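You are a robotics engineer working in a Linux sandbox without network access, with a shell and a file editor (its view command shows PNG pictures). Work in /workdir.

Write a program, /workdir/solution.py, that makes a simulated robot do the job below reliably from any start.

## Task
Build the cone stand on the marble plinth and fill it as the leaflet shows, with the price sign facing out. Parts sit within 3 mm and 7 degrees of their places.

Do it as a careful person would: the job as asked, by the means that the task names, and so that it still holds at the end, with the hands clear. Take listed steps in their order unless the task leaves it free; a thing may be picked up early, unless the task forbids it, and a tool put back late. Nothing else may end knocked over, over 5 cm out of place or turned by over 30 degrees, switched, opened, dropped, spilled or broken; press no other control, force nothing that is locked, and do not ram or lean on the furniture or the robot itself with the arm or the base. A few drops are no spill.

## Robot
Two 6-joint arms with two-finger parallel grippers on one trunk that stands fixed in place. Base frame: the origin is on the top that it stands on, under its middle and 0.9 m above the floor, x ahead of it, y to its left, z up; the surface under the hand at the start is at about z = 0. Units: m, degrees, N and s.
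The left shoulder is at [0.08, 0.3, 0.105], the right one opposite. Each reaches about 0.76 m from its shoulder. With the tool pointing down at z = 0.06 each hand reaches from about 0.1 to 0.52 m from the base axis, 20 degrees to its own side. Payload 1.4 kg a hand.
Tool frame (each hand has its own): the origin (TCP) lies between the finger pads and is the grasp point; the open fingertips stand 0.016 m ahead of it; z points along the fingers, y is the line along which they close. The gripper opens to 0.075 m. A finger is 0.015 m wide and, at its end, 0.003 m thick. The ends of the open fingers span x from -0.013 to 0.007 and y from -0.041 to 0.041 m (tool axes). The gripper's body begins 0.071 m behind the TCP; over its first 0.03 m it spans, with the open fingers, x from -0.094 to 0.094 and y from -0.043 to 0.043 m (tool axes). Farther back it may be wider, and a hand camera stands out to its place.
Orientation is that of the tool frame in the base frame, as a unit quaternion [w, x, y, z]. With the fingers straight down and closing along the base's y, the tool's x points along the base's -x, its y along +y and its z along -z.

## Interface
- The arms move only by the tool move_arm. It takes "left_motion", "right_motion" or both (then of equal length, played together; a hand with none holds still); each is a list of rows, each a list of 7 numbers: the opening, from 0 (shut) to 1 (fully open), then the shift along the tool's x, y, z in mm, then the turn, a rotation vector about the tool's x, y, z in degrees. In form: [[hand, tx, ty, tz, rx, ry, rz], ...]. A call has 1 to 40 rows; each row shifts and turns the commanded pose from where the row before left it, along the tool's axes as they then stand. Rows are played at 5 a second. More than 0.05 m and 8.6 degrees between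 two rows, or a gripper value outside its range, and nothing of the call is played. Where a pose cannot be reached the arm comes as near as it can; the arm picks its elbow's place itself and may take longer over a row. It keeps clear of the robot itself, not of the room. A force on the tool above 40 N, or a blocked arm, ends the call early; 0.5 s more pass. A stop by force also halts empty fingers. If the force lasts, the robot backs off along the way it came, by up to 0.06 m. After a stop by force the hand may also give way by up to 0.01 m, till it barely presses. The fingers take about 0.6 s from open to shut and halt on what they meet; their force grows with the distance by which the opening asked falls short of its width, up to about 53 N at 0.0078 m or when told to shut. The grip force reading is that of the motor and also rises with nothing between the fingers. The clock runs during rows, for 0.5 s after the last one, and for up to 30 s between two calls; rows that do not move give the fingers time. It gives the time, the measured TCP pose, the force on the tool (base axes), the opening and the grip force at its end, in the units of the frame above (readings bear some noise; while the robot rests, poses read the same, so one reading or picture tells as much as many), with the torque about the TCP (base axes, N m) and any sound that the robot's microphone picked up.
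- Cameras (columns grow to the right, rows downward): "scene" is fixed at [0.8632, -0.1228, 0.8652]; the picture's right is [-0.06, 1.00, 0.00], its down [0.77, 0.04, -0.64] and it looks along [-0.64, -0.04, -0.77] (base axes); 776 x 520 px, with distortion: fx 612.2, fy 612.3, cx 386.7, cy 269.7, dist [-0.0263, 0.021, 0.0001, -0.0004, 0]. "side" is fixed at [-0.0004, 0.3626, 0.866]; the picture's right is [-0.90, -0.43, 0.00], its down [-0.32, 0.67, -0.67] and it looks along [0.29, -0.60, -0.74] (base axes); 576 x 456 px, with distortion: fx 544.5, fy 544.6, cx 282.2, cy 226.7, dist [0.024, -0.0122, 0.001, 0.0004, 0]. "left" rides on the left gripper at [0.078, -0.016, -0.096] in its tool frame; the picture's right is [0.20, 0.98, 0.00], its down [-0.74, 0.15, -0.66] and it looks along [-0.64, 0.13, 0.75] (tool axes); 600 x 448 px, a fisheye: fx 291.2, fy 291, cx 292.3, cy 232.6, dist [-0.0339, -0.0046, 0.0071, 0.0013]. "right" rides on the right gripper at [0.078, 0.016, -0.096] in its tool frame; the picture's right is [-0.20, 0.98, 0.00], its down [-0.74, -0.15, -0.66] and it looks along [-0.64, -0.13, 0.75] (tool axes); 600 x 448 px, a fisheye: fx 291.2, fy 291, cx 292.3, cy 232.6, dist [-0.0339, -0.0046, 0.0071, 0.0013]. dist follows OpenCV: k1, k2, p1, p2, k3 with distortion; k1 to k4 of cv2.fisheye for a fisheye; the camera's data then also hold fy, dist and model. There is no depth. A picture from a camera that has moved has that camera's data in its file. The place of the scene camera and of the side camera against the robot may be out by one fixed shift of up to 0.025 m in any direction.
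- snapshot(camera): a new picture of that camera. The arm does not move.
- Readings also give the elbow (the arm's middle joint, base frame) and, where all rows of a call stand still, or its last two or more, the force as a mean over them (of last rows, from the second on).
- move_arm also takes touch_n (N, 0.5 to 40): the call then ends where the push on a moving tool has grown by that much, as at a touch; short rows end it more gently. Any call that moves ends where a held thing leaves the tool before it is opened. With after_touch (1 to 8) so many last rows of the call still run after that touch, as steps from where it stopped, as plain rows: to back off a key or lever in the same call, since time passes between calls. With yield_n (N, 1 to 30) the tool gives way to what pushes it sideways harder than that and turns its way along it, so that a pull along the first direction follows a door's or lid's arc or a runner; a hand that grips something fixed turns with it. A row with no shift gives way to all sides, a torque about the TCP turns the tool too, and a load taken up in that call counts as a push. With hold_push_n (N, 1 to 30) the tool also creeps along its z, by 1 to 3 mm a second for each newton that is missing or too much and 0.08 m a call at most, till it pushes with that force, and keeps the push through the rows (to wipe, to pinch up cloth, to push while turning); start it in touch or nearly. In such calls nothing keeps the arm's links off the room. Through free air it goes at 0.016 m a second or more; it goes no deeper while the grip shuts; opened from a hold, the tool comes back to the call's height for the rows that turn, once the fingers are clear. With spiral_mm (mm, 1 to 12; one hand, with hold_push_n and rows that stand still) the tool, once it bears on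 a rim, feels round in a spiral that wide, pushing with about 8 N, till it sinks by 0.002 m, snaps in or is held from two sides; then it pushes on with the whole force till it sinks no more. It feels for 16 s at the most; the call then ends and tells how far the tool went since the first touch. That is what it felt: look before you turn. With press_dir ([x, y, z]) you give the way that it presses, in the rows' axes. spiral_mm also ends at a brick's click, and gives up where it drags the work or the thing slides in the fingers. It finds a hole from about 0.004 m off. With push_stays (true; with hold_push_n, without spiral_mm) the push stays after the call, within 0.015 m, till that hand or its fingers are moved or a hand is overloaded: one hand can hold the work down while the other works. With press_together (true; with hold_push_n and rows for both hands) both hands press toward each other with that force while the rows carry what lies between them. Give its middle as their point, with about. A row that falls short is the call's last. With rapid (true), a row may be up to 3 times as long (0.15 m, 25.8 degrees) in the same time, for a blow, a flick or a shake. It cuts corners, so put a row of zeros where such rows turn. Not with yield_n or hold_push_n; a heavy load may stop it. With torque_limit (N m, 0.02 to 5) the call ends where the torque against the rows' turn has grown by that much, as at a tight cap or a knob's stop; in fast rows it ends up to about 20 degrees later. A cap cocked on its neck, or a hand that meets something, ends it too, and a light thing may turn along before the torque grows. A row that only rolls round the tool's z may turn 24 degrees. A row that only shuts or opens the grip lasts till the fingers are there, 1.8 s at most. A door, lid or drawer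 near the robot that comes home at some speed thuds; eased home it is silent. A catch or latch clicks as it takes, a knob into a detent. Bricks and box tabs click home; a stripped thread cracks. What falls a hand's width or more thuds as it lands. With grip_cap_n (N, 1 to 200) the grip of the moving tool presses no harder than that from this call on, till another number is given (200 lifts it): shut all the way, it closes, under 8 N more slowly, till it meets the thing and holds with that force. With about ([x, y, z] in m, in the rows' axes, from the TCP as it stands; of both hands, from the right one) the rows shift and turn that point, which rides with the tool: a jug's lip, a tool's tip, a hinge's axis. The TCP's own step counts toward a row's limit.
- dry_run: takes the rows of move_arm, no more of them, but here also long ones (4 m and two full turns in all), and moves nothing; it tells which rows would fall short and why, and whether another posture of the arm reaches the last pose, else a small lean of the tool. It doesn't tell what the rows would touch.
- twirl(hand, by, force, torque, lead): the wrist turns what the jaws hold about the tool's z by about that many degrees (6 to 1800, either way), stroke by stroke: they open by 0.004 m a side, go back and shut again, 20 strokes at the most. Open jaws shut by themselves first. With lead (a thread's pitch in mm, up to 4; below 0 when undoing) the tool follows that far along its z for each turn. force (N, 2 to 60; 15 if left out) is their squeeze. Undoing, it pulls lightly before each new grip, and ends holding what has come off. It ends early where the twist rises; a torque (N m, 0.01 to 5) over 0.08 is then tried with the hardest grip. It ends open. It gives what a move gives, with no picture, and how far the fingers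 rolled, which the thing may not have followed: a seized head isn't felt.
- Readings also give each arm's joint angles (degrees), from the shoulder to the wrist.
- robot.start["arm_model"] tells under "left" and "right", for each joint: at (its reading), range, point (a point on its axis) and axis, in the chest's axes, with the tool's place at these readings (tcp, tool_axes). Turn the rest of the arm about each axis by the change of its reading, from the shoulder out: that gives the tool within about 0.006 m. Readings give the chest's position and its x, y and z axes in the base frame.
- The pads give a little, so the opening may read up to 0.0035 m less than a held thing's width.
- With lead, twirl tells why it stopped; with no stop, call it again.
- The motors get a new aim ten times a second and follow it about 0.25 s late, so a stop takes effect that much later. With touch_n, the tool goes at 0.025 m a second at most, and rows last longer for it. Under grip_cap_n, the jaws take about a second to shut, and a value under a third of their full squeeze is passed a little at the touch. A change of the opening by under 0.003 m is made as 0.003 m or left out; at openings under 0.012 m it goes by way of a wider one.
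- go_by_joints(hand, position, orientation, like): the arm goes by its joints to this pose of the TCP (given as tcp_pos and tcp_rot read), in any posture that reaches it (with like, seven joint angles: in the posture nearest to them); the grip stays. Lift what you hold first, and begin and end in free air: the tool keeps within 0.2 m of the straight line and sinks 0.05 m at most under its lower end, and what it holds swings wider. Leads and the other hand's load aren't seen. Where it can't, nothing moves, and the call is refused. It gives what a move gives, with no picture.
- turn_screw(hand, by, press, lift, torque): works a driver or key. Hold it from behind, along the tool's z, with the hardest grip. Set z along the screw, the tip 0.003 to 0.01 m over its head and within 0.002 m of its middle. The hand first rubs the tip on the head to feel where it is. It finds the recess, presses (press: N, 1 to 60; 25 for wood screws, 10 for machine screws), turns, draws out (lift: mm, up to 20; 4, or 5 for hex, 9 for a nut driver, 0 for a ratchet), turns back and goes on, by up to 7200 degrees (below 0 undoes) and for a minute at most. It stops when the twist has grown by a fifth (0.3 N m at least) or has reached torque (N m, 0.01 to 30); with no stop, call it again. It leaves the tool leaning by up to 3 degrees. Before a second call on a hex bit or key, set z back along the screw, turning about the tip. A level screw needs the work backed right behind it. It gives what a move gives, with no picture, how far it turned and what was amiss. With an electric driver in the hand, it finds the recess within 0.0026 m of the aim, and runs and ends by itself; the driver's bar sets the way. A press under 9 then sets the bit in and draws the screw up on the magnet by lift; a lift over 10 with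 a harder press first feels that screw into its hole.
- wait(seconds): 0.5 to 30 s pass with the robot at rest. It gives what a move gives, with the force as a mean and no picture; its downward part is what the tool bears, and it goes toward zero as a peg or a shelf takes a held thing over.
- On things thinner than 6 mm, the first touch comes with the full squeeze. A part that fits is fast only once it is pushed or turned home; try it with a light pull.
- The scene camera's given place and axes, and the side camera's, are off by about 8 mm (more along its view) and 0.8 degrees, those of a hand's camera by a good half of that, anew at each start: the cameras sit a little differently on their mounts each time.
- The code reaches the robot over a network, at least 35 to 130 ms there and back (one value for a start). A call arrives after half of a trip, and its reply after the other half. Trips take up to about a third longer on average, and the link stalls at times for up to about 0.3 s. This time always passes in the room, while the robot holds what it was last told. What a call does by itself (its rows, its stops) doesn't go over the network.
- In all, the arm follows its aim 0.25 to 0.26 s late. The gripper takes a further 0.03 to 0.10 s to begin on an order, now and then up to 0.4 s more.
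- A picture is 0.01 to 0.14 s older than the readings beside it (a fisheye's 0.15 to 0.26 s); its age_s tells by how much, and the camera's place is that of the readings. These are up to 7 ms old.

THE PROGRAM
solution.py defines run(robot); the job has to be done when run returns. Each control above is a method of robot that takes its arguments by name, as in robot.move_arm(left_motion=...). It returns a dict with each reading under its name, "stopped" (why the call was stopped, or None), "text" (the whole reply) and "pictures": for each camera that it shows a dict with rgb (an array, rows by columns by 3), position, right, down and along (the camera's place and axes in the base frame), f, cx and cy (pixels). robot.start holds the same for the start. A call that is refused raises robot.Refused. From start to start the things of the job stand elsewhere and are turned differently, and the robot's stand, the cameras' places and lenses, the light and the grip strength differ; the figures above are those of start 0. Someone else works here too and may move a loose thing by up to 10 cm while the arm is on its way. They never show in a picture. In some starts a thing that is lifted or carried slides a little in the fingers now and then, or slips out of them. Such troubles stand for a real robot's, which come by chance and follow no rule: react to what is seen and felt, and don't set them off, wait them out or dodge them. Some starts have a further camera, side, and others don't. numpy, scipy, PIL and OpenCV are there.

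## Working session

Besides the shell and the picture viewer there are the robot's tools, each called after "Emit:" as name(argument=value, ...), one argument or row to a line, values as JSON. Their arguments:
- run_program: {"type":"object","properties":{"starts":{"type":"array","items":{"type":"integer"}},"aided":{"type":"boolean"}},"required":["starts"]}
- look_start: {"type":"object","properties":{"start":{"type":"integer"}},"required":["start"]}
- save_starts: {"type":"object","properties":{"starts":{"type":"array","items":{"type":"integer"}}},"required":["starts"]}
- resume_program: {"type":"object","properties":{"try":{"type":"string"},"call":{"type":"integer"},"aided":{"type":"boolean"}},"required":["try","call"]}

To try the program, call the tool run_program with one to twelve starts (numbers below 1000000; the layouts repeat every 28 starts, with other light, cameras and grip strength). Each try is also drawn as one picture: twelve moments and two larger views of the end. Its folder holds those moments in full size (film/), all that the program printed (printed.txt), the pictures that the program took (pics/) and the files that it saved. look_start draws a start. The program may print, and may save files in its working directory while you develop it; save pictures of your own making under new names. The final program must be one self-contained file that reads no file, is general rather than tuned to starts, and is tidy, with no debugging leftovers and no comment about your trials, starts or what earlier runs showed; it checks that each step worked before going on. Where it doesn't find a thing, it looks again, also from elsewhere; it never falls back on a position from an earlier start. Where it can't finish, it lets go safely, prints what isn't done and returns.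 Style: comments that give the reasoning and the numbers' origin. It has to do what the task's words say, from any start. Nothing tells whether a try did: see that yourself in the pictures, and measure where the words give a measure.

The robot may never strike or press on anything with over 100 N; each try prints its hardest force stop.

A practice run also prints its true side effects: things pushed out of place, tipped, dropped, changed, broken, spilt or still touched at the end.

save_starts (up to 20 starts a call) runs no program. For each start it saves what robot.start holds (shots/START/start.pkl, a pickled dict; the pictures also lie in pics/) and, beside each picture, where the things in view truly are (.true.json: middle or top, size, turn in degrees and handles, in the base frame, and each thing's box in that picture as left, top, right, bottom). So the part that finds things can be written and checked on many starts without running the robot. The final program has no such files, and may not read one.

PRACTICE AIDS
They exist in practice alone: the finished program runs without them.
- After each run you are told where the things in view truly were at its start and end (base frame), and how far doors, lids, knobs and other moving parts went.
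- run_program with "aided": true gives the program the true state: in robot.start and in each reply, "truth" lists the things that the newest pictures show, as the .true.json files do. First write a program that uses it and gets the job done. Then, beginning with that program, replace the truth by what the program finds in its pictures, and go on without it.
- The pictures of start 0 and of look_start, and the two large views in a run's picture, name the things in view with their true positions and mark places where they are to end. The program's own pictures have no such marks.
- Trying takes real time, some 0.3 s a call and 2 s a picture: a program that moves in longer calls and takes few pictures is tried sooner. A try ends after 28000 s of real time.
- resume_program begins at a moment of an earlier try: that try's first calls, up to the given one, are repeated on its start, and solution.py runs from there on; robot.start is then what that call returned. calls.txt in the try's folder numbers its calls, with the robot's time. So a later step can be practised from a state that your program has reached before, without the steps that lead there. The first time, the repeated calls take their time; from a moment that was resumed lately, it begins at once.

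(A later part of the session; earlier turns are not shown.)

```bash
cd /workdir; cat src/p3*.py src/p6*.py
```

```text
# ---------------------------------------------------------------- what is believed

class Belief:
    """A Kalman filter over the arms' errors and the things' poses.

    Each member keeps its own mean, takes corrections by nudge() and tells by sensitivity() how
    the filter's variables move it (as a motion in the base axes). The covariance is kept here."""

    def __init__(self):
        self.members, self.cov = [], np.zeros((0, 0))

    def add(self, member, deviations):
        member.slot = slice(len(self.cov), len(self.cov) + len(deviations))
        self.members.append(member)
        self.cov = np.pad(self.cov, (0, len(deviations)))
        self.cov[member.slot, member.slot] = np.diag(np.square(deviations))

    def fade(self, member, kept, deviations):
        """Keeps only a share of what is known of each variable; the rest is new doubt."""
        self.cov[member.slot] *= np.reshape(kept, (-1, 1))
        self.cov[:, member.slot] *= kept
        self.cov[member.slot, member.slot] += np.diag((1 - np.square(kept)) * np.square(deviations))

    def relation(self, viewer, thing):
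        """The thing's pose in the viewer's frame, and how the variables move it (in its axes)."""
        count, T = len(self.cov), thing.pose
        return inv(viewer.pose) @ T, adjoint(inv(T)) @ (thing.sensitivity(count) - viewer.sensitivity(count))

    def doubt(self, viewer, thing):
        """The same pose with its covariance."""
        T, H = self.relation(viewer, thing)
        return T, H @ self.cov @ H.T + np.diag(spread(0.02, 0.01) ** 2)

    def surprise(self, viewer, thing, fit):
        """How far a fitted pose is from the believed one, in squared standard deviations."""
        T, cov = self.doubt(viewer, thing)
        away = step_between(fit.seen, T)
        return away @ np.linalg.solve(np.eye(6) + fit.information @ cov, fit.information @ away)

    def correct(self, viewer, thing, fit):
        """Takes in a fitted pose. The step is repeated, as first errors are far from linear."""
        total, seen, information = np.zeros(len(self.cov)), fit.seen, fit.information
        for _ in range(3):
            T, H = self.relation(viewer, thing)
            gain = self.cov @ H.T @ inv(np.eye(6) + information @ H @ self.cov @ H.T) @ information
            step = gain @ (H @ total - step_between(seen, T)) - total
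            total += step
            for member in self.members:
                member.nudge(step[member.slot])
        self.cov -= gain @ H @ self.cov
        self.cov = (self.cov + self.cov.T) / 2


class Body:
    """A member of the filter with a pose in the frame of what carries it: an arm, a thing or the table."""

    def __init__(self, belief):
        self.belief, self.carrier, self.local = belief, None, None
        belief.add(self, np.zeros(6))

    @property
    def known(self):
        return self.local is not None and (not isinstance(self.carrier, Body) or self.carrier.known)

    @property
    def pose(self):
        return self.carrier.pose @ self.local if self.carrier else self.local

    def scatter(self, deviations):
        """The covariance of the pose, for deviations along and about the carrier's axes."""
        A = np.kron(np.eye(2), self.local[:3, :3].T) * deviations
        return A @ A.T

    def hand_over(self, carrier, deviations):
        """Leaves the body where it is, but has something else carry it."""
        self.put(carrier, inv(carrier.pose) @ self.pose if carrier else self.pose, deviations)

    def loosen(self, deviations):
        self.belief.cov[self.slot, self.slot] += self.scatter(deviations)

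    def put(self, carrier, local, deviations):
        self.carrier, self.local = carrier, local
        self.belief.fade(self, np.zeros(6), np.zeros(6))
        self.loosen(deviations)

    def nudge(self, step):
        if self.local is not None:
            self.local = self.local @ motion(step)

    def sensitivity(self, count):
        J = self.carrier.sensitivity(count) if self.carrier else np.zeros((6, count))
        J[:, self.slot] += adjoint(self.pose)
        return J


class Thing(Body):
    """flat: it always stands level on the table.
    misses: in how many pictures it has failed to show since it was last seen.
    confirmed: a second picture has shown it where it was found.
    seats: the places that are made for it, and where it is looked for first.
    last_spot: where it was when it was last relied on, if it has gone astray since."""

    def __init__(self, belief, name, shape, flat):
        super().__init__(belief)
        self.name, self.shape, self.flat = name, shape, flat
        self.misses, self.confirmed, self.seats, self.last_spot = 0, False, [], None

    @property
    def held(self):
        return isinstance(self.carrier, Arm)

    @property
    def is_sure(self):
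        """Whether it can be relied on to be where it is believed; one poor picture is forgiven."""
        return self.known and self.confirmed and self.misses < 2

    @property
    def leeway(self):
        """What a nudge or a slide may change. Between the pads, a plate can only move within
        their plane; a round thing can also roll a little."""
        if self.flat:
            return spread((4, 4, 0), (0, 0, 2))
        across = (0.03 if self.shape.solids[0].thickness else 0.4) if self.held else 1
        return spread(3, 500 / self.shape.size) * [1, across, 1, across, 1, across]

    @property
    def last_place(self):
        """Where a search should begin; None for a thing that has never been seen for sure."""
        return self.pose[:2, 3] if self.known and (self.confirmed or self.carrier) else self.last_spot

    def lose(self):
        self.last_spot, self.carrier, self.local = self.last_place, None, None
        self.misses, self.confirmed = 0, False


class Arm:
    """An arm as it truly stands: its joint readings plus the errors that the filter learns."""
    BASE, OFFSET, SAG, PLAY, MOUNT = (slice(i, i + 6) for i in range(0, 30, 6))
    # The task gives 2 to 6 degrees for the hand, and about 5 mm and 0.5 degrees for its camera.
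    # PLAY is backlash and all else that changes from one posture to the next.
    DEVIATIONS = np.r_[spread(4, 1.2), np.array([1, 1.5, 1.5, 2, 2, 4]) * DEG,
                       np.array([0, 0.15, 0.2, 1, 1, 0]) * DEG,
                       np.array([0.12, 0.1, 0.1, 0.15, 0.15, 0.2]) * DEG, spread((4, 4, 9), 0.4)]

    def __init__(self, belief, side, start):
        self.belief, self.side = belief, side
        self.errors = np.zeros(30)
        belief.add(self, self.DEVIATIONS)
        self.q, self.held = None, None
        self.setbacks = []  # tool poses at which a step has failed
        self.take(start)
        self.command, self.grip = self.read, min(self.gap / GAP_OPEN, 1)
        self.camera = HandCamera(self, start['pictures'][side])

    def take(self, reply):
        """Takes over the readings of a reply."""
        w, x, y, z = reply[self.side + '_tcp_rot']
        self.read = pose(Rotation.from_quat([x, y, z, w]).as_matrix(),
                         np.multiply(reply[self.side + '_tcp_pos'], 1000))
        self.gap = 1000 * reply[self.side + '_finger_gap']
        q = joint_angles(SHOULDERS[self.side], self.read)
        if np.isnan(q).any():  # rounding can put a stretched arm just out of its own reach
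            q = np.delete(reply[self.side + '_joint angles'], 2) * DEG - np.array([0, 0, 90, 90, 90, 0]) * DEG
            q *= [-1, 1, 1, 1, 1, 1] if self.side == 'left' else [1, 1, 1, 1, -1, -1]
        if self.q is not None:
            change = np.maximum(abs(q - self.q) - 0.05 * DEG, 0)  # less is the readings' rounding
            kept = np.ones(30)
            kept[self.PLAY] = np.exp(-change / (1.5 * DEG) - norm(change) / (20 * DEG))
            self.errors *= kept
            self.belief.fade(self, kept, self.DEVIATIONS)
        self.q = q
        self.nudge(0)

    def strain(self, times):
        """Forgets the play, and allows so many times more of it: a touch bends the arm unseen."""
        kept = np.ones(30)
        kept[self.PLAY] = 0
        self.belief.fade(self, kept, times * self.DEVIATIONS)
        self.nudge(self.errors * (kept - 1))

    def nudge(self, step):
        self.errors += step
        self.base = SHOULDERS[self.side] @ motion(self.errors[self.BASE])
        self.frames = link_frames(self.base, self.q + self.joint_errors(self.q))
        self.pose = self.frames[6]

    def joint_errors(self, q):
        torques = weight_torques(link_frames(EYE, q))
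        return self.errors[self.OFFSET] + self.errors[self.SAG] * torques + self.errors[self.PLAY]

    def sensitivity(self, count, frames=None):
        frames = self.frames if frames is None else frames
        axes = np.einsum('jab,jb->ja', frames[:6, :3, :3], JOINT_AXES)
        joints = np.c_[np.cross(frames[:6, :3, 3], axes), axes].T
        J = np.zeros((6, count))
        J[:, self.slot] = np.c_[adjoint(self.base), joints, joints * weight_torques(frames), joints,
                                np.zeros((6, 6))]
        return J

    def posture(self, tool):
        """The true joint angles that put the tool at these poses."""
        return joint_angles(self.base, tool)

    def room(self, posture):
        """How far these postures are from the joints' ends, which hold for the readings."""
        return joint_room(posture - self.errors[self.OFFSET])

    def reading_for(self, posture):
        """What the tool's pose will read in this true posture."""
        return link_frames(SHOULDERS[self.side], posture - self.joint_errors(posture))[6]

    def balls(self):
        return np.vstack([moved_balls(self.pose, hand_balls(self.side, self.gap)), arm_balls(self.frames)])


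class Camera:
    """A lens in the model of cv2.fisheye: the radius in the picture is a polynomial of the angle."""

    def __init__(self, name, shot):
        self.name = name
        self.given = pose(np.array([shot['right'], shot['down'], shot['along']]).T, np.multiply(shot['position'], 1000))
        self.focal = np.array([shot['f'], shot['fy']], np.float32)
        self.centre = np.array([shot['cx'], shot['cy']], np.float32)
        self.size = np.array(shot['rgb'].shape[1::-1])
        self.bend, self.rim = np.array(shot['dist'], np.float32), 307  # a fisheye is black from 314 px out
        if shot['model'] != 'fisheye':  # over its narrow field, an ordinary lens fits the same model
            angles = np.linspace(0.01, 0.8, 50)
            flat, (k1, k2) = np.tan(angles), shot['dist'][:2]
            stretch = flat * (1 + k1 * flat ** 2 + k2 * flat ** 4) / angles - 1
            self.bend = np.linalg.lstsq(angles[:, None] ** [2, 4, 6, 8], stretch)[0].astype(np.float32)
            self.rim = np.inf

    def project(self, points):
        points = np.asarray(points, np.float32)
        off_axis = np.hypot(points[..., 0], points[..., 1]) + 1e-9
        angle = np.arctan2(off_axis, points[..., 2])
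        square, k = np.minimum(angle * angle, 2), self.bend
        scale = angle * (1 + square * (k[0] + square * (k[1] + square * (k[2] + square * k[3])))) / off_axis
        return points[..., :2] * scale[..., None] * self.focal + self.centre

    def rays(self, pixels):
        flat = (pixels - self.centre) / self.focal
        angles = np.linspace(0, 1.4, 200)
        radii = (self.project(np.c_[np.sin(angles), 0 * angles, np.cos(angles)])[:, 0]
                 - self.centre[0]) / self.focal[0]
        angle = np.interp(norm(flat, axis=-1), radii, angles)
        return np.c_[unit(flat) * np.sin(angle)[:, None], np.cos(angle)]

    def resolves(self, shape, poses):
        """Whether a shape at these poses in the camera's frame spans enough pixels to be told."""
        return self.focal[0] * shape.size > 40 * norm(poses[..., :3, 3], axis=-1)

    def covers(self, pixels):
        """Which pixels lie well inside the picture."""
        u, v = pixels[..., 0], pixels[..., 1]
        return ((u > 3) & (v > 3) & (u < self.size[0] - 4) & (v < self.size[1] - 4)
                & ((u - self.centre[0]) ** 2 + (v - self.centre[1]) ** 2 < self.rim ** 2))


class FixedCamera(Camera, Body):
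    """The camera that overlooks the table; the task gives its place to about 2 cm and 0.8 degrees."""

    def __init__(self, belief, name, shot):
        Camera.__init__(self, name, shot)
        Body.__init__(self, belief)
        self.put(None, self.given, spread(15, 0.7))


class HandCamera(Camera):

    def __init__(self, arm, shot):
        super().__init__(arm.side, shot)
        self.arm, self.given_mount = arm, inv(arm.read) @ self.given

    @property
    def mount(self):
        return self.given_mount @ motion(self.arm.errors[Arm.MOUNT])

    @property
    def pose(self):
        return self.arm.pose @ self.mount

    def sensitivity(self, count, frames=None):
        frames = self.arm.frames if frames is None else frames
        J = self.arm.sensitivity(count, frames)
        J[:, self.arm.slot][:, Arm.MOUNT] = adjoint(frames[6] @ self.mount)
        return J


# ---------------------------------------------------------------- moving and looking

class Mover:
    """Drives the arms and their cameras, and keeps the scene up to date."""
    # Spots on the table whose surroundings cover it.
    SPOTS = np.array([(470, -130), (260, -40), (290, -400), (430, 250), (500, 80), (450, 470), (300, -220),
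                      (230, 200), (280, -600), (560, 330), (480, -480), (150, -100), (260, 480)])

    def __init__(self, robot):
        self.robot, self.scene = robot, Scene(robot.start)
        self.arms = self.scene.arms
        self.watcher = None  # an arm that looks on while the other works

    def other(self, arm):
        return self.arms[arm is self.arms[0]]

    def order(self, control, **arguments):
        try:
            reply = control(**arguments)
        except self.robot.Refused as refusal:
            raise Trouble(f'the robot refused: {refusal}')
        for arm in self.arms:
            arm.take(reply)
        return reply

    def play(self, arm, commands, rest=2, **options):
        """Plays commanded poses, a row each, then rows at rest. Returns why it stopped, if it did."""
        commands = [arm.command, *commands]
        commands[1:] = [T for a, b in zip(commands, commands[1:]) for T in straight(a, b, 45, 8.4)[1:]]  # a row's limits
        commands += commands[-1:] * rest
        for first in range(0, len(commands) - 1, 40):
            part = commands[first:first + 41]
            rows = [[float(arm.grip), *(step_between(a, b) / spread(1, 1)).tolist()] for a, b in zip(part, part[1:])]
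            reply = self.order(self.robot.move_arm, **{arm.side + '_motion': rows}, **options)
            stop = reply['stopped'] or ('out of reach' if 'out of reach' in reply['text'] else None)
            arm.command = arm.read if stop else part[-1]  # after a stop the robot goes on from where it is
            if stop and arm.held:
                self.order(self.robot.wait, seconds=1.5)  # empty fingers need a second to shut
            if arm.held and arm.gap < 2:
                thing, arm.held = arm.held, None
                thing.lose()
                raise Trouble(f'the {thing.name} slipped out of the fingers')
            if stop:
                return stop

    def set_gap(self, arm, gap, **options):
        arm.grip = gap / GAP_OPEN
        self.play(arm, [], rest=4, **options)

    def relax(self, arm):
        """Takes the command back to where the tool is, so that it stops pushing."""
        self.play(arm, straight(arm.command, arm.read)[1:], rest=1)
        arm.strain(3)

    def travel(self, arm, goal, margin=15):
        """Goes round all that is known to a posture."""
        planner = Planner(self.scene, arm)
        gap = max(arm.gap, arm.grip * GAP_OPEN)
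        path = planner.route(goal, gap, margin) or planner.route(goal, gap, 0.6 * margin)
        if not path:
            raise Trouble(f'no free way for the {arm.side} arm')
        commands = []
        for a, b in zip(path, path[1:]):
            steps = planner.between(a, b, 16 if arm.held else 20)[1:]
            commands += [arm.reading_for(posture) for posture in [*steps, b]]  # pauses at corners
        stop = self.play(arm, [*straight(arm.command, arm.reading_for(path[0]))[1:], *commands])
        if arm.held:
            arm.held.loosen(arm.held.leeway / 3)
        if stop:
            raise Trouble(f'the {arm.side} arm stopped on its way: {stop}')
        # Summed over many rows, the robot's command drifts from this copy of it. In free air the
        # reading scatters round the command, so it sets the copy right little by little.
        arm.command = arm.command @ motion(step_between(arm.command, arm.read) / 5)

    def glide(self, arm, tool, step_mm=7, **options):
        """Moves the tool straight to a true pose nearby.

        The soft joints lag behind their command by about the same amount there as here, so the
        command moves by just the change that the readings are to make."""
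        posture = arm.posture(tool)
        if arm.room(posture) < 0:
            raise Trouble(f'the {arm.side} arm cannot reach where it should go')
        goal = arm.reading_for(posture)
        command = pose(arm.command[:3, :3] @ arm.read[:3, :3].T @ goal[:3, :3],
                       arm.command[:3, 3] - arm.read[:3, 3] + goal[:3, 3])
        return self.play(arm, straight(arm.command, command, step_mm)[1:], **options)

    def steer(self, arm, aim, points, tolerance, subjects, slack=0):
        """Brings the tool to aim(), a pose that hangs on what is believed, looking as it goes.

        The joints stick and slip by some 0.2 degrees, so each move ends about a millimetre off,
        at random: it is repeated until these points of the tool happen to be within tolerance.
        A hand that is held up is near enough within the slack. Returns the things that the last
        pictures showed."""
        def error():
            tool = aim()
            return max(norm((moved(tool, points) - moved(arm.pose, points)) * [1, 1, 0.6], axis=1).max(),
                       0.5 * tolerance * norm(step_between(arm.pose, tool)[3:]) / DEG)

        free_lag = (arm.command - arm.read)[:3, 3]
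        for _ in range(3):
            for attempt in range(7):
                if error() < tolerance * (1 + 0.08 * attempt):
                    break
                stop = self.glide(arm, aim())
                if stop or norm((arm.command - arm.read)[:3, 3] - free_lag) > 12:  # about 12 N
                    self.relax(arm)
                    if error() < slack:
                        return self.look_on(arm, subjects)
                    raise Trouble(f'the {arm.side} hand is held up: {stop or "something is in its way"}')
            seen = self.look_on(arm, subjects)
            if error() < 1.5 * tolerance or not all(thing.is_sure for thing in subjects):
                break
        return seen

    def park(self, arm):
        """Folds an empty arm up at its own side, out of the other's way."""
        posture = np.array([65 if arm.side == 'left' else -65, -25, 10, -45, 0, 0]) * DEG
        if arm is self.watcher:
            self.watcher = None
        if not arm.held and abs(arm.posture(arm.pose) - posture).max() > 8 * DEG:
            self.travel(arm, posture)

    def look(self, camera, subjects=()):
        """Takes a picture and studies it; returns the things that showed."""
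        shot = self.robot.snapshot(camera=camera.name)['pictures'][camera.name]
        return self.scene.study(Picture(camera, shot['rgb']), subjects)

    def look_on(self, arm, subjects):
        """Looks at an arm's work with its own camera, and with the watcher's if there is one."""
        seen = self.look(arm.camera, subjects)
        return seen | self.look(self.watcher.camera, subjects) if self.watcher else seen

    def go_to_view(self, arm, target, distances, worth, margin=20):
        """Goes to the view of a point that is worth most, the nearer first if all else is equal."""
        planner, here = Planner(self.scene, arm), arm.posture(arm.pose)
        candidates = (posture for _ in range(8) for posture in planner.views(target, distances, margin))
        postures = list(itertools.islice(candidates, 90 if self.other(arm).held else 32))  # a watcher has few good views
        values = [worth(planner, posture) - norm((posture - here) * planner.LEVERS) / 1500 for posture in postures]
        for best in np.argsort(values)[::-1][:3]:
            try:
                self.travel(arm, postures[best], margin)
                return True
            except Trouble as trouble:
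                print(trouble)
        return False

    def inspect(self, arm, things, distances=(140, 250)):
        """Looks at things from where that teaches most; returns the things that showed."""
        target = np.mean([moved(thing.pose, thing.shape.balls[:, :3]).mean(0) for thing in things], 0)
        if self.go_to_view(arm, target, distances, lambda planner, posture: planner.lesson(posture, things)):
            return self.look(arm.camera, things[:1])
        return set()

    def arm_for(self, spot, rank=0):
        """The arm that is nearest to a spot (or the farther one), once the other has made room."""
        arm = sorted(self.arms, key=lambda arm: norm(arm.base[:2, 3] - spot[:2]))[rank]
        self.park(self.other(arm))
        return arm

    def survey(self, spot, radius=170):
        """Takes a picture of a spot's surroundings."""
        arm = self.arm_for(spot)
        patch = np.c_[np.vstack([disc(share * radius, *spot)[::4] for share in (0.3, 0.65, 1)]), np.full(48, 30)]
        if self.go_to_view(arm, np.r_[spot, 20], (1.5 * radius, 2.3 * radius),
                           lambda planner, posture: 10 * planner.coverage(posture, patch), 25):
            self.look(arm.camera)

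    def overlook(self):
        for arm in self.arms:
            self.park(arm)
        self.look(self.scene.overview)

    def locate(self, thing):
        """Makes sure by a close look where a thing is; a new find takes two. If it is not where it
        was, the search begins with the overview and goes on round that place, in ever wider circles."""
        last = thing.pose[:2, 3] if thing.last_place is None else thing.last_place
        near = [None, (last, 170), (last, 120), *((spot, 120) for spot in disc(90, *last)[::16])]
        far = [(spot, 170) for spot in sorted(self.SPOTS, key=lambda spot: norm(spot - last))]
        for count, patch in enumerate(near + far[:4] + near + far):
            for attempt in range(5):
                again = count % 4 == 3 and not attempt  # a poor view may have missed it where it is
                if thing.known and (thing.misses < 2 or again):
                    new = not thing.confirmed
                    if thing in self.inspect(self.arm_for(thing.pose[:3, 3], int(attempt == 3)), [thing]) and not new:
                        return
            thing.misses = max(thing.misses, 2)
            self.survey(*patch) if patch else self.overlook()
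        raise NotFound(f'the {thing.name} cannot be found')
```

```bash
cd /workdir; cat src/p4*.py
```

```text
# ---------------------------------------------------------------- seeing

def ramp(value, low, high):
    return np.clip((value - low) / (high - low), 0, 1)


class Picture:
    """A picture, with a map from 0 to about 1 for each colour of the things."""
    CLEAR_DROP = 0.3  # a fall in a colour map that surely is an edge
    EDGE_NOISE = 0.8  # px; more than one sample's scatter, since neighbours err together

    def __init__(self, camera, rgb):
        self.camera, self.claimed, self.to_crease = camera, None, None
        rgb = rgb.astype(np.float32)
        high, low = rgb.max(2), rgb.min(2)
        grey = rgb[(high > 60) & (high < 250) & (high - low < 0.16 * high)]  # steel, floor, marble
        self.rgb = rgb * (grey.mean() / grey.mean(0)) if len(grey) > 2000 else rgb
        smooth = cv2.GaussianBlur(self.rgb, (0, 0), 0.7)
        high, low = smooth.max(2), smooth.min(2)
        r, g, b = np.moveaxis(smooth / (high + 8)[..., None], -1, 0)
        level = max(np.percentile(low, 93), 150)
        self.colours = np.stack([
            ramp(np.log((low + 8) / level), -1.5, 0.3) * 1.3,
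            1 - ramp(high / level, 0.15, 0.55),
            ramp(r - g, 0.04, 0.15) * ramp(g - b, 0.03, 0.16) * ramp(g - b, 0.43, 0.33),
            ramp(r - g, 0.06, 0.16) * ramp(r - g, 0.55, 0.45) * ramp(g - b, 0.08, 0.01) * ramp(high / level, 0.15, 0.3),
            ramp(r - g, 0.42, 0.58) * ramp(g - b, 0.2, 0.1),
            ramp(g - b, 0.3, 0.45) * ramp(r - g, 0.42, 0.3) * ramp(r - g, -0.08, 0.04),
            ramp(g - r, 0.12, 0.35) * ramp(g - b, 0.05, 0.2)], -1).astype(np.float32)

    def without(self, points):
        """A copy for finding a thing on its own colour, as wood on wood. Other things claim the
        edges through these points of the camera's frame. All other creases count as edges: changes
        of shade that are steeper over 1 px than over 3 px, unlike wood grain and soft shadows."""
        other, claimed = copy.copy(self), np.zeros(self.rgb.shape[:2], np.uint8)
        radii = 2 + self.camera.focal[0] / norm(points, axis=1)  # 2 px and 1 mm
        for pixel, radius in zip(np.rint(self.camera.project(points)).astype(int).tolist(), radii):
            cv2.circle(claimed, pixel, round(radius), 1, -1)
        shade = np.log(norm(self.rgb, axis=2) + 60)
        fine, coarse = (np.hypot(*np.gradient(cv2.GaussianBlur(shade, (0, 0), blur))) for blur in (0.7, 2.5))
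        other.claimed = claimed
        other.to_crease = cv2.distanceTransform(claimed | (fine - 1.2 * coarse < 0.014), cv2.DIST_L2, 3)
        return other

    def index(self, points):
        """The rows and columns at points of the camera's frame, and which are inside the picture."""
        pixels = self.camera.project(points)
        inside = self.camera.covers(pixels)
        u, v = np.moveaxis(np.where(inside[..., None], pixels + 0.5, 0).astype(int), -1, 0)
        return v, u, inside

    def colour_at(self, points, colours):
        """The colour maps at points of the camera's frame; NaN outside the picture."""
        v, u, inside = self.index(points)
        return np.where(inside, self.colours[v, u, colours], np.nan)

    def contrast(self, shape, poses, width, pick):
        """For many poses at once: how much of the outline has its colour inside, and not outside,
        at a distance of so many pixels."""
        eye = inv(poses)[..., :3, 3]
        points, across, showing = shape.outline(eye, pick)
        step = across * (width / self.camera.focal[0] * norm(points - eye[..., None, :], axis=-1))[..., None]
        inner, outer = (self.colour_at(moved(poses, points + way * step), shape.colours[pick])
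                        for way in (-1, 1))
        scores = np.clip((inner - outer) / (2 * self.CLEAR_DROP), -0.5, 1)
        if self.claimed is not None:
            at = self.index(moved(poses, points))[:2]
            creased = np.clip(1 - self.to_crease[at] / width, 0, 1)
            scores = np.where(inner > 0.5, np.maximum(scores * ~self.claimed[at].astype(bool), creased), scores)
        return np.nansum(scores * showing, -1)

    def edge_offsets(self, points, steps, colours, reach):
        """How many steps from each point its edge lies (NaN if none is within reach), and
        whether its colour is there before the point, and beyond it.

        The colour map picks the edge, or else, as for wood before wood, a sharp change of shade.
        The picture's own steepest change then places it finely."""
        offsets = np.arange(-reach - 2, reach + 2.1, 0.5)
        pixels = self.camera.project(points[:, None] + offsets[:, None] * steps[:, None])
        rows = np.arange(len(points))
        profile = np.zeros(pixels.shape[:2], np.float32)
        for colour in np.unique(colours):
            profile[colours == colour] = cv2.remap(self.colours[..., colour], pixels[colours == colour],
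                                                   None, cv2.INTER_LINEAR)
        shades = cv2.remap(self.rgb, pixels, None, cv2.INTER_CUBIC)
        change = norm(shades[:, :-2] - shades[:, 2:], axis=-1)
        sharpness = change[:, 2:-2] / (norm(shades[:, 3:-3], axis=-1) + 60) * (profile[:, :-6] > 0.5)
        drop = np.maximum(profile[:, :-6] - profile[:, 6:], np.minimum(sharpness * 2.2, 0.6 * self.CLEAR_DROP + sharpness / 10))
        best = np.argmax(drop * np.exp(-0.5 * (offsets[3:-3] / reach) ** 2), 1)
        near = np.clip(best[:, None] + 2 + np.arange(-2, 3), 1, change.shape[1] - 2)
        peak = near[rows, change[rows[:, None], near].argmax(1)]
        before, at, after = (change[rows, peak + i] for i in (-1, 0, 1))
        fine = np.clip(0.5 * (before - after) / np.minimum(before - 2 * at + after, -1e-3), -1, 1)
        found = drop[rows, best] > 0.35 * self.CLEAR_DROP
        return (np.where(found, offsets[peak + 1] + 0.5 * fine, np.nan),
                profile[:, offsets < 0].max(1) > 0.4, profile[:, offsets > 1].min(1) > 0.4)


def edge_jacobian(camera, points, across, eye):
    """How many pixels each edge sample moves across itself for a step of the thing."""
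    return np.c_[across, np.cross(points, across)] * (camera.focal[0] / norm(points - eye, axis=1))[:, None]


class Fit:
    """A shape's outline fitted to a picture, from an expected pose in the camera's frame.

    pose, information: the result, and how well the picture alone fixes it.
    expected, matched: how many samples should show, and how many of these lie on an edge.
    blind: how many of the others have the thing's colour on both sides, and so tell little.
    absent: the share of all that lacks this colour.
    convincing: those samples match that tell the shape's size, as they must for a new find."""

    def __init__(self, picture, shape, expected_pose, cov, visible):
        self.picture, self.shape = picture, shape
        self.pose, self.information = expected_pose, np.zeros((6, 6))
        self.matched, self.blind, self.absent, self.convincing = 0, 0, 1, False
        self.pick = visible(expected_pose)
        if len(self.pick) >= 12:
            self.scatter(cov)
            self.pick = visible(self.pose)
        self.expected = len(self.pick)
        if self.expected >= 12:
            self.refine(expected_pose, inv(cov))

    @property
    def share(self):
        return self.matched / max(self.expected - self.blind / 2, 12)

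    def edges(self):
        eye = inv(self.pose)[:3, 3]
        points, across, showing = self.shape.outline(eye, self.pick)
        return points, across, showing, edge_jacobian(self.picture.camera, points, across, eye)

    def scatter(self, cov):
        """Tries many poses and closes in on the best, until the outline is within a pixel or two."""
        J, pick = self.edges()[3], self.pick[::len(self.pick) // 90 + 1]
        weight, mean = inv(cov), np.zeros(6)
        for _ in range(8):
            blur = np.sqrt(dot(J @ cov, J).mean())
            if blur < 1.2:
                break
            steps = RANDOM.multivariate_normal(mean, 1.5 * cov, int(min(150 * blur, 1500)), method='cholesky')
            scores = self.picture.contrast(self.shape, self.pose @ motion(steps), np.clip(0.6 * blur, 1.5, 7), pick)
            best = steps[np.argsort(0.25 * dot(steps @ weight, steps) - scores)[:16]]
            mean, cov = best.mean(0), 0.9 * np.cov(best.T) + 0.05 * cov
        self.pose = self.pose @ motion(mean)

    def refine(self, expected_pose, weight):
        """Robust least squares on the edges' offsets. Two more unknowns widen the whole outline,
        which would otherwise pass for nearness: blur, by about 0.3 px, and the shade round a dark
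        patch, by about 0.6 mm."""
        prior = np.eye(8)
        prior[:6, :6] = weight
        for reach in (5, 4, 3, 2, 2):
            points, across, showing, J = self.edges()
            px_per_mm, colours = norm(J[:, :3], axis=1), self.shape.colours[self.pick]
            steps = across / px_per_mm[:, None] @ self.pose[:3, :3].T
            offsets, inside, outside = self.picture.edge_offsets(moved(self.pose, points), steps, colours, reach)
            found = showing & ~np.isnan(offsets)
            shade = 0.6 * px_per_mm * (colours == DARK) * dot(across, self.shape.edges[self.pick, 6:9])
            J, offsets = np.c_[J, np.full(len(J), 0.3), shade][found], offsets[found]
            pull, step = prior @ np.r_[step_between(self.pose, expected_pose), 0, 0], np.zeros(8)
            for scale in np.array([2, 1, 0.6, 0.5]) * max(1, reach / 2.5):
                trust = 1 / (1 + ((offsets - J @ step) / scale) ** 2) / Picture.EDGE_NOISE ** 2
                normal = (J.T * trust) @ J
                step = np.linalg.solve(normal + prior, J.T @ (trust * offsets) + pull)
            self.pose = self.pose @ motion(step[:6])
        found[found] = abs(offsets - J @ step) < np.hypot(1, J[:, 7])
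        telling = self.shape.telling[self.pick]
        self.convincing = (found & telling).sum() >= max(0.55 * telling.sum(), 9)
        self.matched, self.blind, self.absent = found.sum(), (inside & outside & ~found).sum(), 1 - inside.mean()
        sharp = normal[:6, :6] - normal[:6, 6:] @ np.linalg.solve((normal + prior)[6:, 6:], normal[6:, :6])
        self.information = np.linalg.solve(np.eye(6) + sharp @ self.shape.roughness, sharp)
        # The filter has its own prior, so it gets the pose with this fit's prior taken out again.
        away = step_between(expected_pose, self.pose)
        self.seen = self.pose @ motion(np.linalg.solve(sharp + 0.05 * weight, weight @ away))


class Scene:
    """Everything on the table: the two arms and the things, known or not yet."""
    POLE = np.array([(0, 0, z, 50 if z < 100 else 25) for z in range(25, 700, 35)], float)
    SELF_GAP = 25
    TABLE = np.array([[60, -760], [640, 660]])  # where things may be: what the arms can reach

    def __init__(self, start):
        self.belief = Belief()
        self.arms = [Arm(self.belief, side, start) for side in ('right', 'left')]
        self.overview = FixedCamera(self.belief, 'scene', start['pictures']['scene'])
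        self.things, self.keep_out = [], []

    def new(self, name, shape, flat=False):
        self.things.append(Thing(self.belief, name, shape, flat))
        return self.things[-1]

    def solids(self, without=()):
        return [(solid, thing.pose @ solid.frame) for thing in self.things
                if thing.known and thing not in without for solid in thing.shape.solids]

    def cargo(self, carrier):
        return [thing for thing in self.things if thing.carrier is carrier and thing.local is not None]

    def in_sight(self, camera, view, points, solids, balls):
        """Which points (base frame) the camera at this pose has in its picture and unhidden."""
        seen = camera.covers(camera.project(moved(inv(view), points)))
        eye = view[:3, 3]
        rays, centres = points[seen] - eye, balls[:, :3] - eye
        apart = norm(centres, axis=1) > balls[:, 3] + 25  # leaves out the camera's own housing
        along = np.clip(rays @ centres[apart].T / dot(rays, rays)[:, None], 0, 1)
        misses = norm(along[..., None] * rays[:, None] - centres[apart], axis=2) - balls[apart, 3]
        seen[seen] = misses.min(1) > 1.5
        for solid, frame in solids:
            if seen.any():
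                back = inv(frame)
                seen[seen] = ~solid.blocks(moved(back, eye[None])[0], moved(back, points[seen]))
        return seen

    def visible(self, camera, view, shape, T, solids, balls):
        """The numbers of the edge samples that show, of a shape at the pose T."""
        points, _, showing = shape.outline((inv(T) @ view)[:3, 3])
        own = [(solid, T @ solid.frame) for solid in shape.solids]
        return np.flatnonzero(showing)[self.in_sight(camera, view, moved(T, points[showing]), own + solids, balls)]

    def robot_balls(self):
        return np.vstack([arm.balls() for arm in self.arms] + [self.POLE])

    def fit(self, picture, thing, expected, cov):
        camera, solids, balls = picture.camera, self.solids([thing]), self.robot_balls()

        def visible(T):
            pick = self.visible(camera, camera.pose, thing.shape, camera.pose @ T, solids, balls)
            if picture.claimed is None:
                return pick
            return pick[picture.claimed[picture.index(moved(T, thing.shape.edges[pick, :3]))[:2]] == 0]

        return Fit(picture, thing.shape, expected, cov, visible)

    def sifted(self, picture, thing):
        """The picture without the other things' edges, for a loose part of the boards' or the plinth's colour."""
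        if thing.flat or thing.shape.colour not in (WOOD, WHITE):
            return picture
        camera = picture.camera
        points = np.vstack([np.zeros((0, 3))] + [moved(other.pose, other.shape.creases) for other in self.things
                                                 if other.is_sure and other is not thing])
        shown = self.in_sight(camera, camera.pose, points, self.solids([thing]), self.robot_balls())
        return picture.without(moved(inv(camera.pose), points[shown]))

    def clearance(self, balls, without):
        """The least distance from some balls to the things."""
        return min((solid.distance(moved(inv(frame), balls[:, :3])) - balls[:, 3]).min()
                   for solid, frame in self.solids(without))

    def study(self, picture, subjects=()):
        """Tracks the known things in a picture, and searches it for the others and for the missed.

        Returns the things that showed. A thing that merely fits badly counts as missed only if
        it is among the subjects of the picture, since chance views are often poor."""
        seen = set()
        for thing in self.things:
            if thing.known:
                thing.loosen(thing.leeway / (25 if thing.held else 80))  # keeps the filter open to news
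                if self.track(picture if thing.carrier else self.sifted(picture, thing), thing, thing in subjects):
                    seen.add(thing)
                    thing.misses, thing.confirmed = 0, True
        for thing in self.things:
            astray = thing.misses + (thing in subjects) > 1 or not (thing.confirmed or thing.carrier)
            if astray and not thing.held and self.detect(self.sifted(picture, thing), thing):
                for each in [thing, *self.cargo(thing)]:
                    each.misses, each.confirmed = 0, False
        return seen

    def track(self, picture, thing, insist):
        """Corrects the belief by a thing's outline near its believed place; True if it is there."""
        camera, belief = picture.camera, self.belief
        expected, cov = belief.doubt(camera, thing)
        if not camera.resolves(thing.shape, expected):
            return False
        fit = self.fit(picture, thing, expected, cov)
        if fit.expected < 20:
            return False
        if fit.share < 0.6 or belief.surprise(camera, thing, fit) > 25 or not (thing.confirmed or fit.convincing):
            enough = 30 if insist else max(0.4 * thing.shape.outline(inv(expected)[:3, 3])[2].sum(), 30)
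            if fit.expected < enough and not insist:
                return False
            enough = max(enough, fit.matched * (0.95 if fit.share > 0.7 else 1.2))  # only a better fit will do
            for times in (1, 3, 8)[:1 + insist + (insist and thing.held)]:  # it may have been nudged, or have slid
                wide = self.fit(picture, thing, expected, cov + thing.scatter(times * thing.leeway))
                if wide.convincing and wide.share > 0.7 and wide.matched >= enough:
                    thing.loosen(times * thing.leeway)
                    fit = wide
                    break
            else:
                thing.misses += fit.share < 0.45 and (insist or fit.absent > 0.6)
                return False
        belief.correct(camera, thing, fit)
        return True

    def detect(self, picture, thing):
        """Looks for a thing anywhere in a picture, and puts it there if it is found: in one of its
        seats, lying at rest or, if it has been seen before, also leaning on something."""
        camera, tries = picture.camera, []
        staying = self.fit(picture, thing, *self.belief.doubt(camera, thing)).matched if thing.known else 0
        for lean in (0, 20)[:1 + (not thing.flat and thing.last_place is not None)]:
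            guesses = self.guesses(picture, thing, lean)
            guesses += [seat.pose for seat in thing.seats if seat.carrier.known and not lean]
            # The outline may hardly tell the two ways round apart.
            guesses += [shift(*T[:3, 3]) @ HALF_TURN @ pose(T[:3, :3], np.zeros(3)) for T in guesses]
            tries += [(*self.weigh(picture, thing, T, 4 + lean / 3), T, lean) for T in guesses]
        for score, fit, T, lean in sorted(tries, key=lambda one: one[0] * (one[3] / 200 - 1))[:3]:  # leaning is rarer
            if score > 0 and fit.matched > 1.25 * staying:
                before = thing.carrier, thing.local, self.belief.cov.copy()
                thing.last_spot = thing.last_place
                thing.put(None, T, spread((100, 100, 0.1), (0.03, 0.03, 30)) if thing.flat
                          else spread((50, 50, 6 + lean / 3), (8 + lean / 2, 8 + lean / 2, 30)))
                if self.belief.surprise(camera, thing, fit) < 30:
                    self.belief.correct(camera, thing, fit)
                    return True
                thing.carrier, thing.local, self.belief.cov = before
        return False

    def weigh(self, picture, thing, guess, degrees):
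        """Fits a thing, and what it carries, near a guessed pose. Returns a score, which is above
        zero if it is there, and the fit."""
        camera, shape = picture.camera, thing.shape
        expected = inv(camera.pose) @ guess
        if not camera.resolves(shape, expected):
            return 0, None
        fit = self.fit(picture, thing, expected, np.diag(spread(degrees * (shape.size / 160 + 0.5), degrees) ** 2))
        whole = shape.outline(inv(fit.pose)[:3, 3])[2].sum()
        if not fit.convincing or fit.matched < max((0.6 if thing.flat else 0.74) * fit.expected, 0.4 * whole, 25):
            return 0, None
        pixels = camera.project(moved(fit.pose, fit.edges()[0]))
        breadth = np.sqrt(np.linalg.eigvalsh(np.cov(pixels.T))[0])  # seen edge-on, it would fit any straight edge
        if breadth < 3.5 + shape.size / 100 or not self.is_filled(picture, thing, fit):
            return 0, None
        fits = [fit] + [self.fit(picture, load, fit.pose @ load.local, np.diag(spread(1.5, 1) ** 2))
                        for load in self.cargo(thing)]
        matched, expected = sum(one.matched for one in fits), sum(one.expected for one in fits)
        return (2 * matched - expected) * (matched > 0.62 * expected), fit

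    def is_filled(self, picture, thing, fit):
        """Whether a fitted outline has the thing's colour all over, and is not that of its like."""
        camera = picture.camera
        points = moved(camera.pose @ fit.pose, thing.shape.balls[:, :3])
        for other in self.things:
            if other is not thing and other.known and not other.misses and other.shape.colour == thing.shape.colour:
                if norm(other.pose[:3, 3] - (camera.pose @ fit.pose)[:3, 3]) < 0.25 * min(thing.shape.size, other.shape.size):
                    return False
        points = points[self.in_sight(camera, camera.pose, points, self.solids([thing]), self.robot_balls())]
        colours = picture.colour_at(moved(inv(camera.pose), points), thing.shape.colour)
        return len(points) > 0 and (colours > 0.5).mean() > 0.5

    def guesses(self, picture, thing, lean):
        """Poses in which the thing may rest, leaning by about so many degrees; the likeliest first.

        Each guess puts a random point of the thing under a random pixel of its colour, most of
        them near where it last was. A few inner points weed out most guesses, the outline ranks
        the rest, and the best are varied once more."""
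        camera, shape, last = picture.camera, thing.shape, thing.last_place
        view, eye = camera.pose, camera.pose[:3, 3]
        levels = [0] if thing.flat else [0, BOARD_TOP] + [0, BOARD_TOP, HOLDER_TOP] * (last is not None)
        likely = picture.colours[..., shape.colour] > 0.75
        if picture.claimed is not None:
            likely &= picture.to_crease < 6
        pixels = np.argwhere(likely[::3, ::3])[:, ::-1] * 3
        rays = camera.rays(RANDOM.permutation(pixels)[:1500]) @ view[:3, :3].T
        rays = rays[rays[:, 2] < -0.1]
        spots = eye + rays * ((max(levels) + 25 - eye[2]) / rays[:, 2:])
        free = self.on_table(spots, last) & self.in_sight(camera, view, spots, self.solids([thing]), self.robot_balls())
        if free.sum() < 8:
            return []
        odds = free * (1 if last is None else 0.03 + np.exp(-(norm(spots[:, :2] - last, axis=1) / 170) ** 2))
        count = min(300 * free.sum(), 30000)
        body = RANDOM.permutation(shape.balls[:, :3])
        poses = (turn(Z, RANDOM.uniform(0, 2 * np.pi, count)) @ turn(X, RANDOM.normal(0, lean * DEG, count))
                 @ turn(Z, RANDOM.uniform(0, 2 * np.pi, count)) @ RANDOM.choice(shape.rests, count))
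        sunk = moved(poses, body[:30])[..., 2].min(1) if lean else 0
        poses[:, 2, 3] += RANDOM.choice(levels, count) - np.minimum(sunk, 0)
        anchors = moved(poses, RANDOM.choice(body, count)[:, None])[:, 0]
        rays = RANDOM.choice(rays, count, p=odds / odds.sum())
        poses[:, :3, 3] += eye + rays * ((anchors[:, 2:] - eye[2]) / rays[:, 2:]) - anchors
        poses = poses[self.on_table(poses[:, :3, 3], last) & camera.resolves(shape, inv(view) @ poses)]
        filled = np.nansum(picture.colour_at(moved(inv(view) @ poses, body[:16]), shape.colour) > 0.6, -1)
        poses = poses[np.argsort(-filled)[:6000]]
        width, pick = np.clip(shape.size / 30, 4, 9), slice(None, None, len(shape.edges) // 130 + 1)
        poses = poses[np.argsort(-picture.contrast(shape, inv(view) @ poses, width, pick))[:100]]
        if lean:
            poses = np.repeat(poses, 25, 0) @ motion(RANDOM.normal(0, spread(2, 500 / shape.size), (25 * len(poses), 6)))
            poses = poses[np.argsort(-picture.contrast(shape, inv(view) @ poses, 0.7 * width, pick))[:150]]
        guesses = []
        for T in poses:
            if all(norm(moved(T, body[:16]) - moved(other, body[:16]), axis=1).mean() > shape.size / 6
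                   for other in guesses):
                guesses.append(T)
        return guesses[:4]

    def on_table(self, points, last):
        """Which points are where things are laid out, or within a push and a roll of a last place."""
        inside = ((points[:, :2] > self.TABLE[0]) & (points[:, :2] < self.TABLE[1])).all(1)
        return inside if last is None else inside | (norm(points[:, :2] - last, axis=1) < 200)
```

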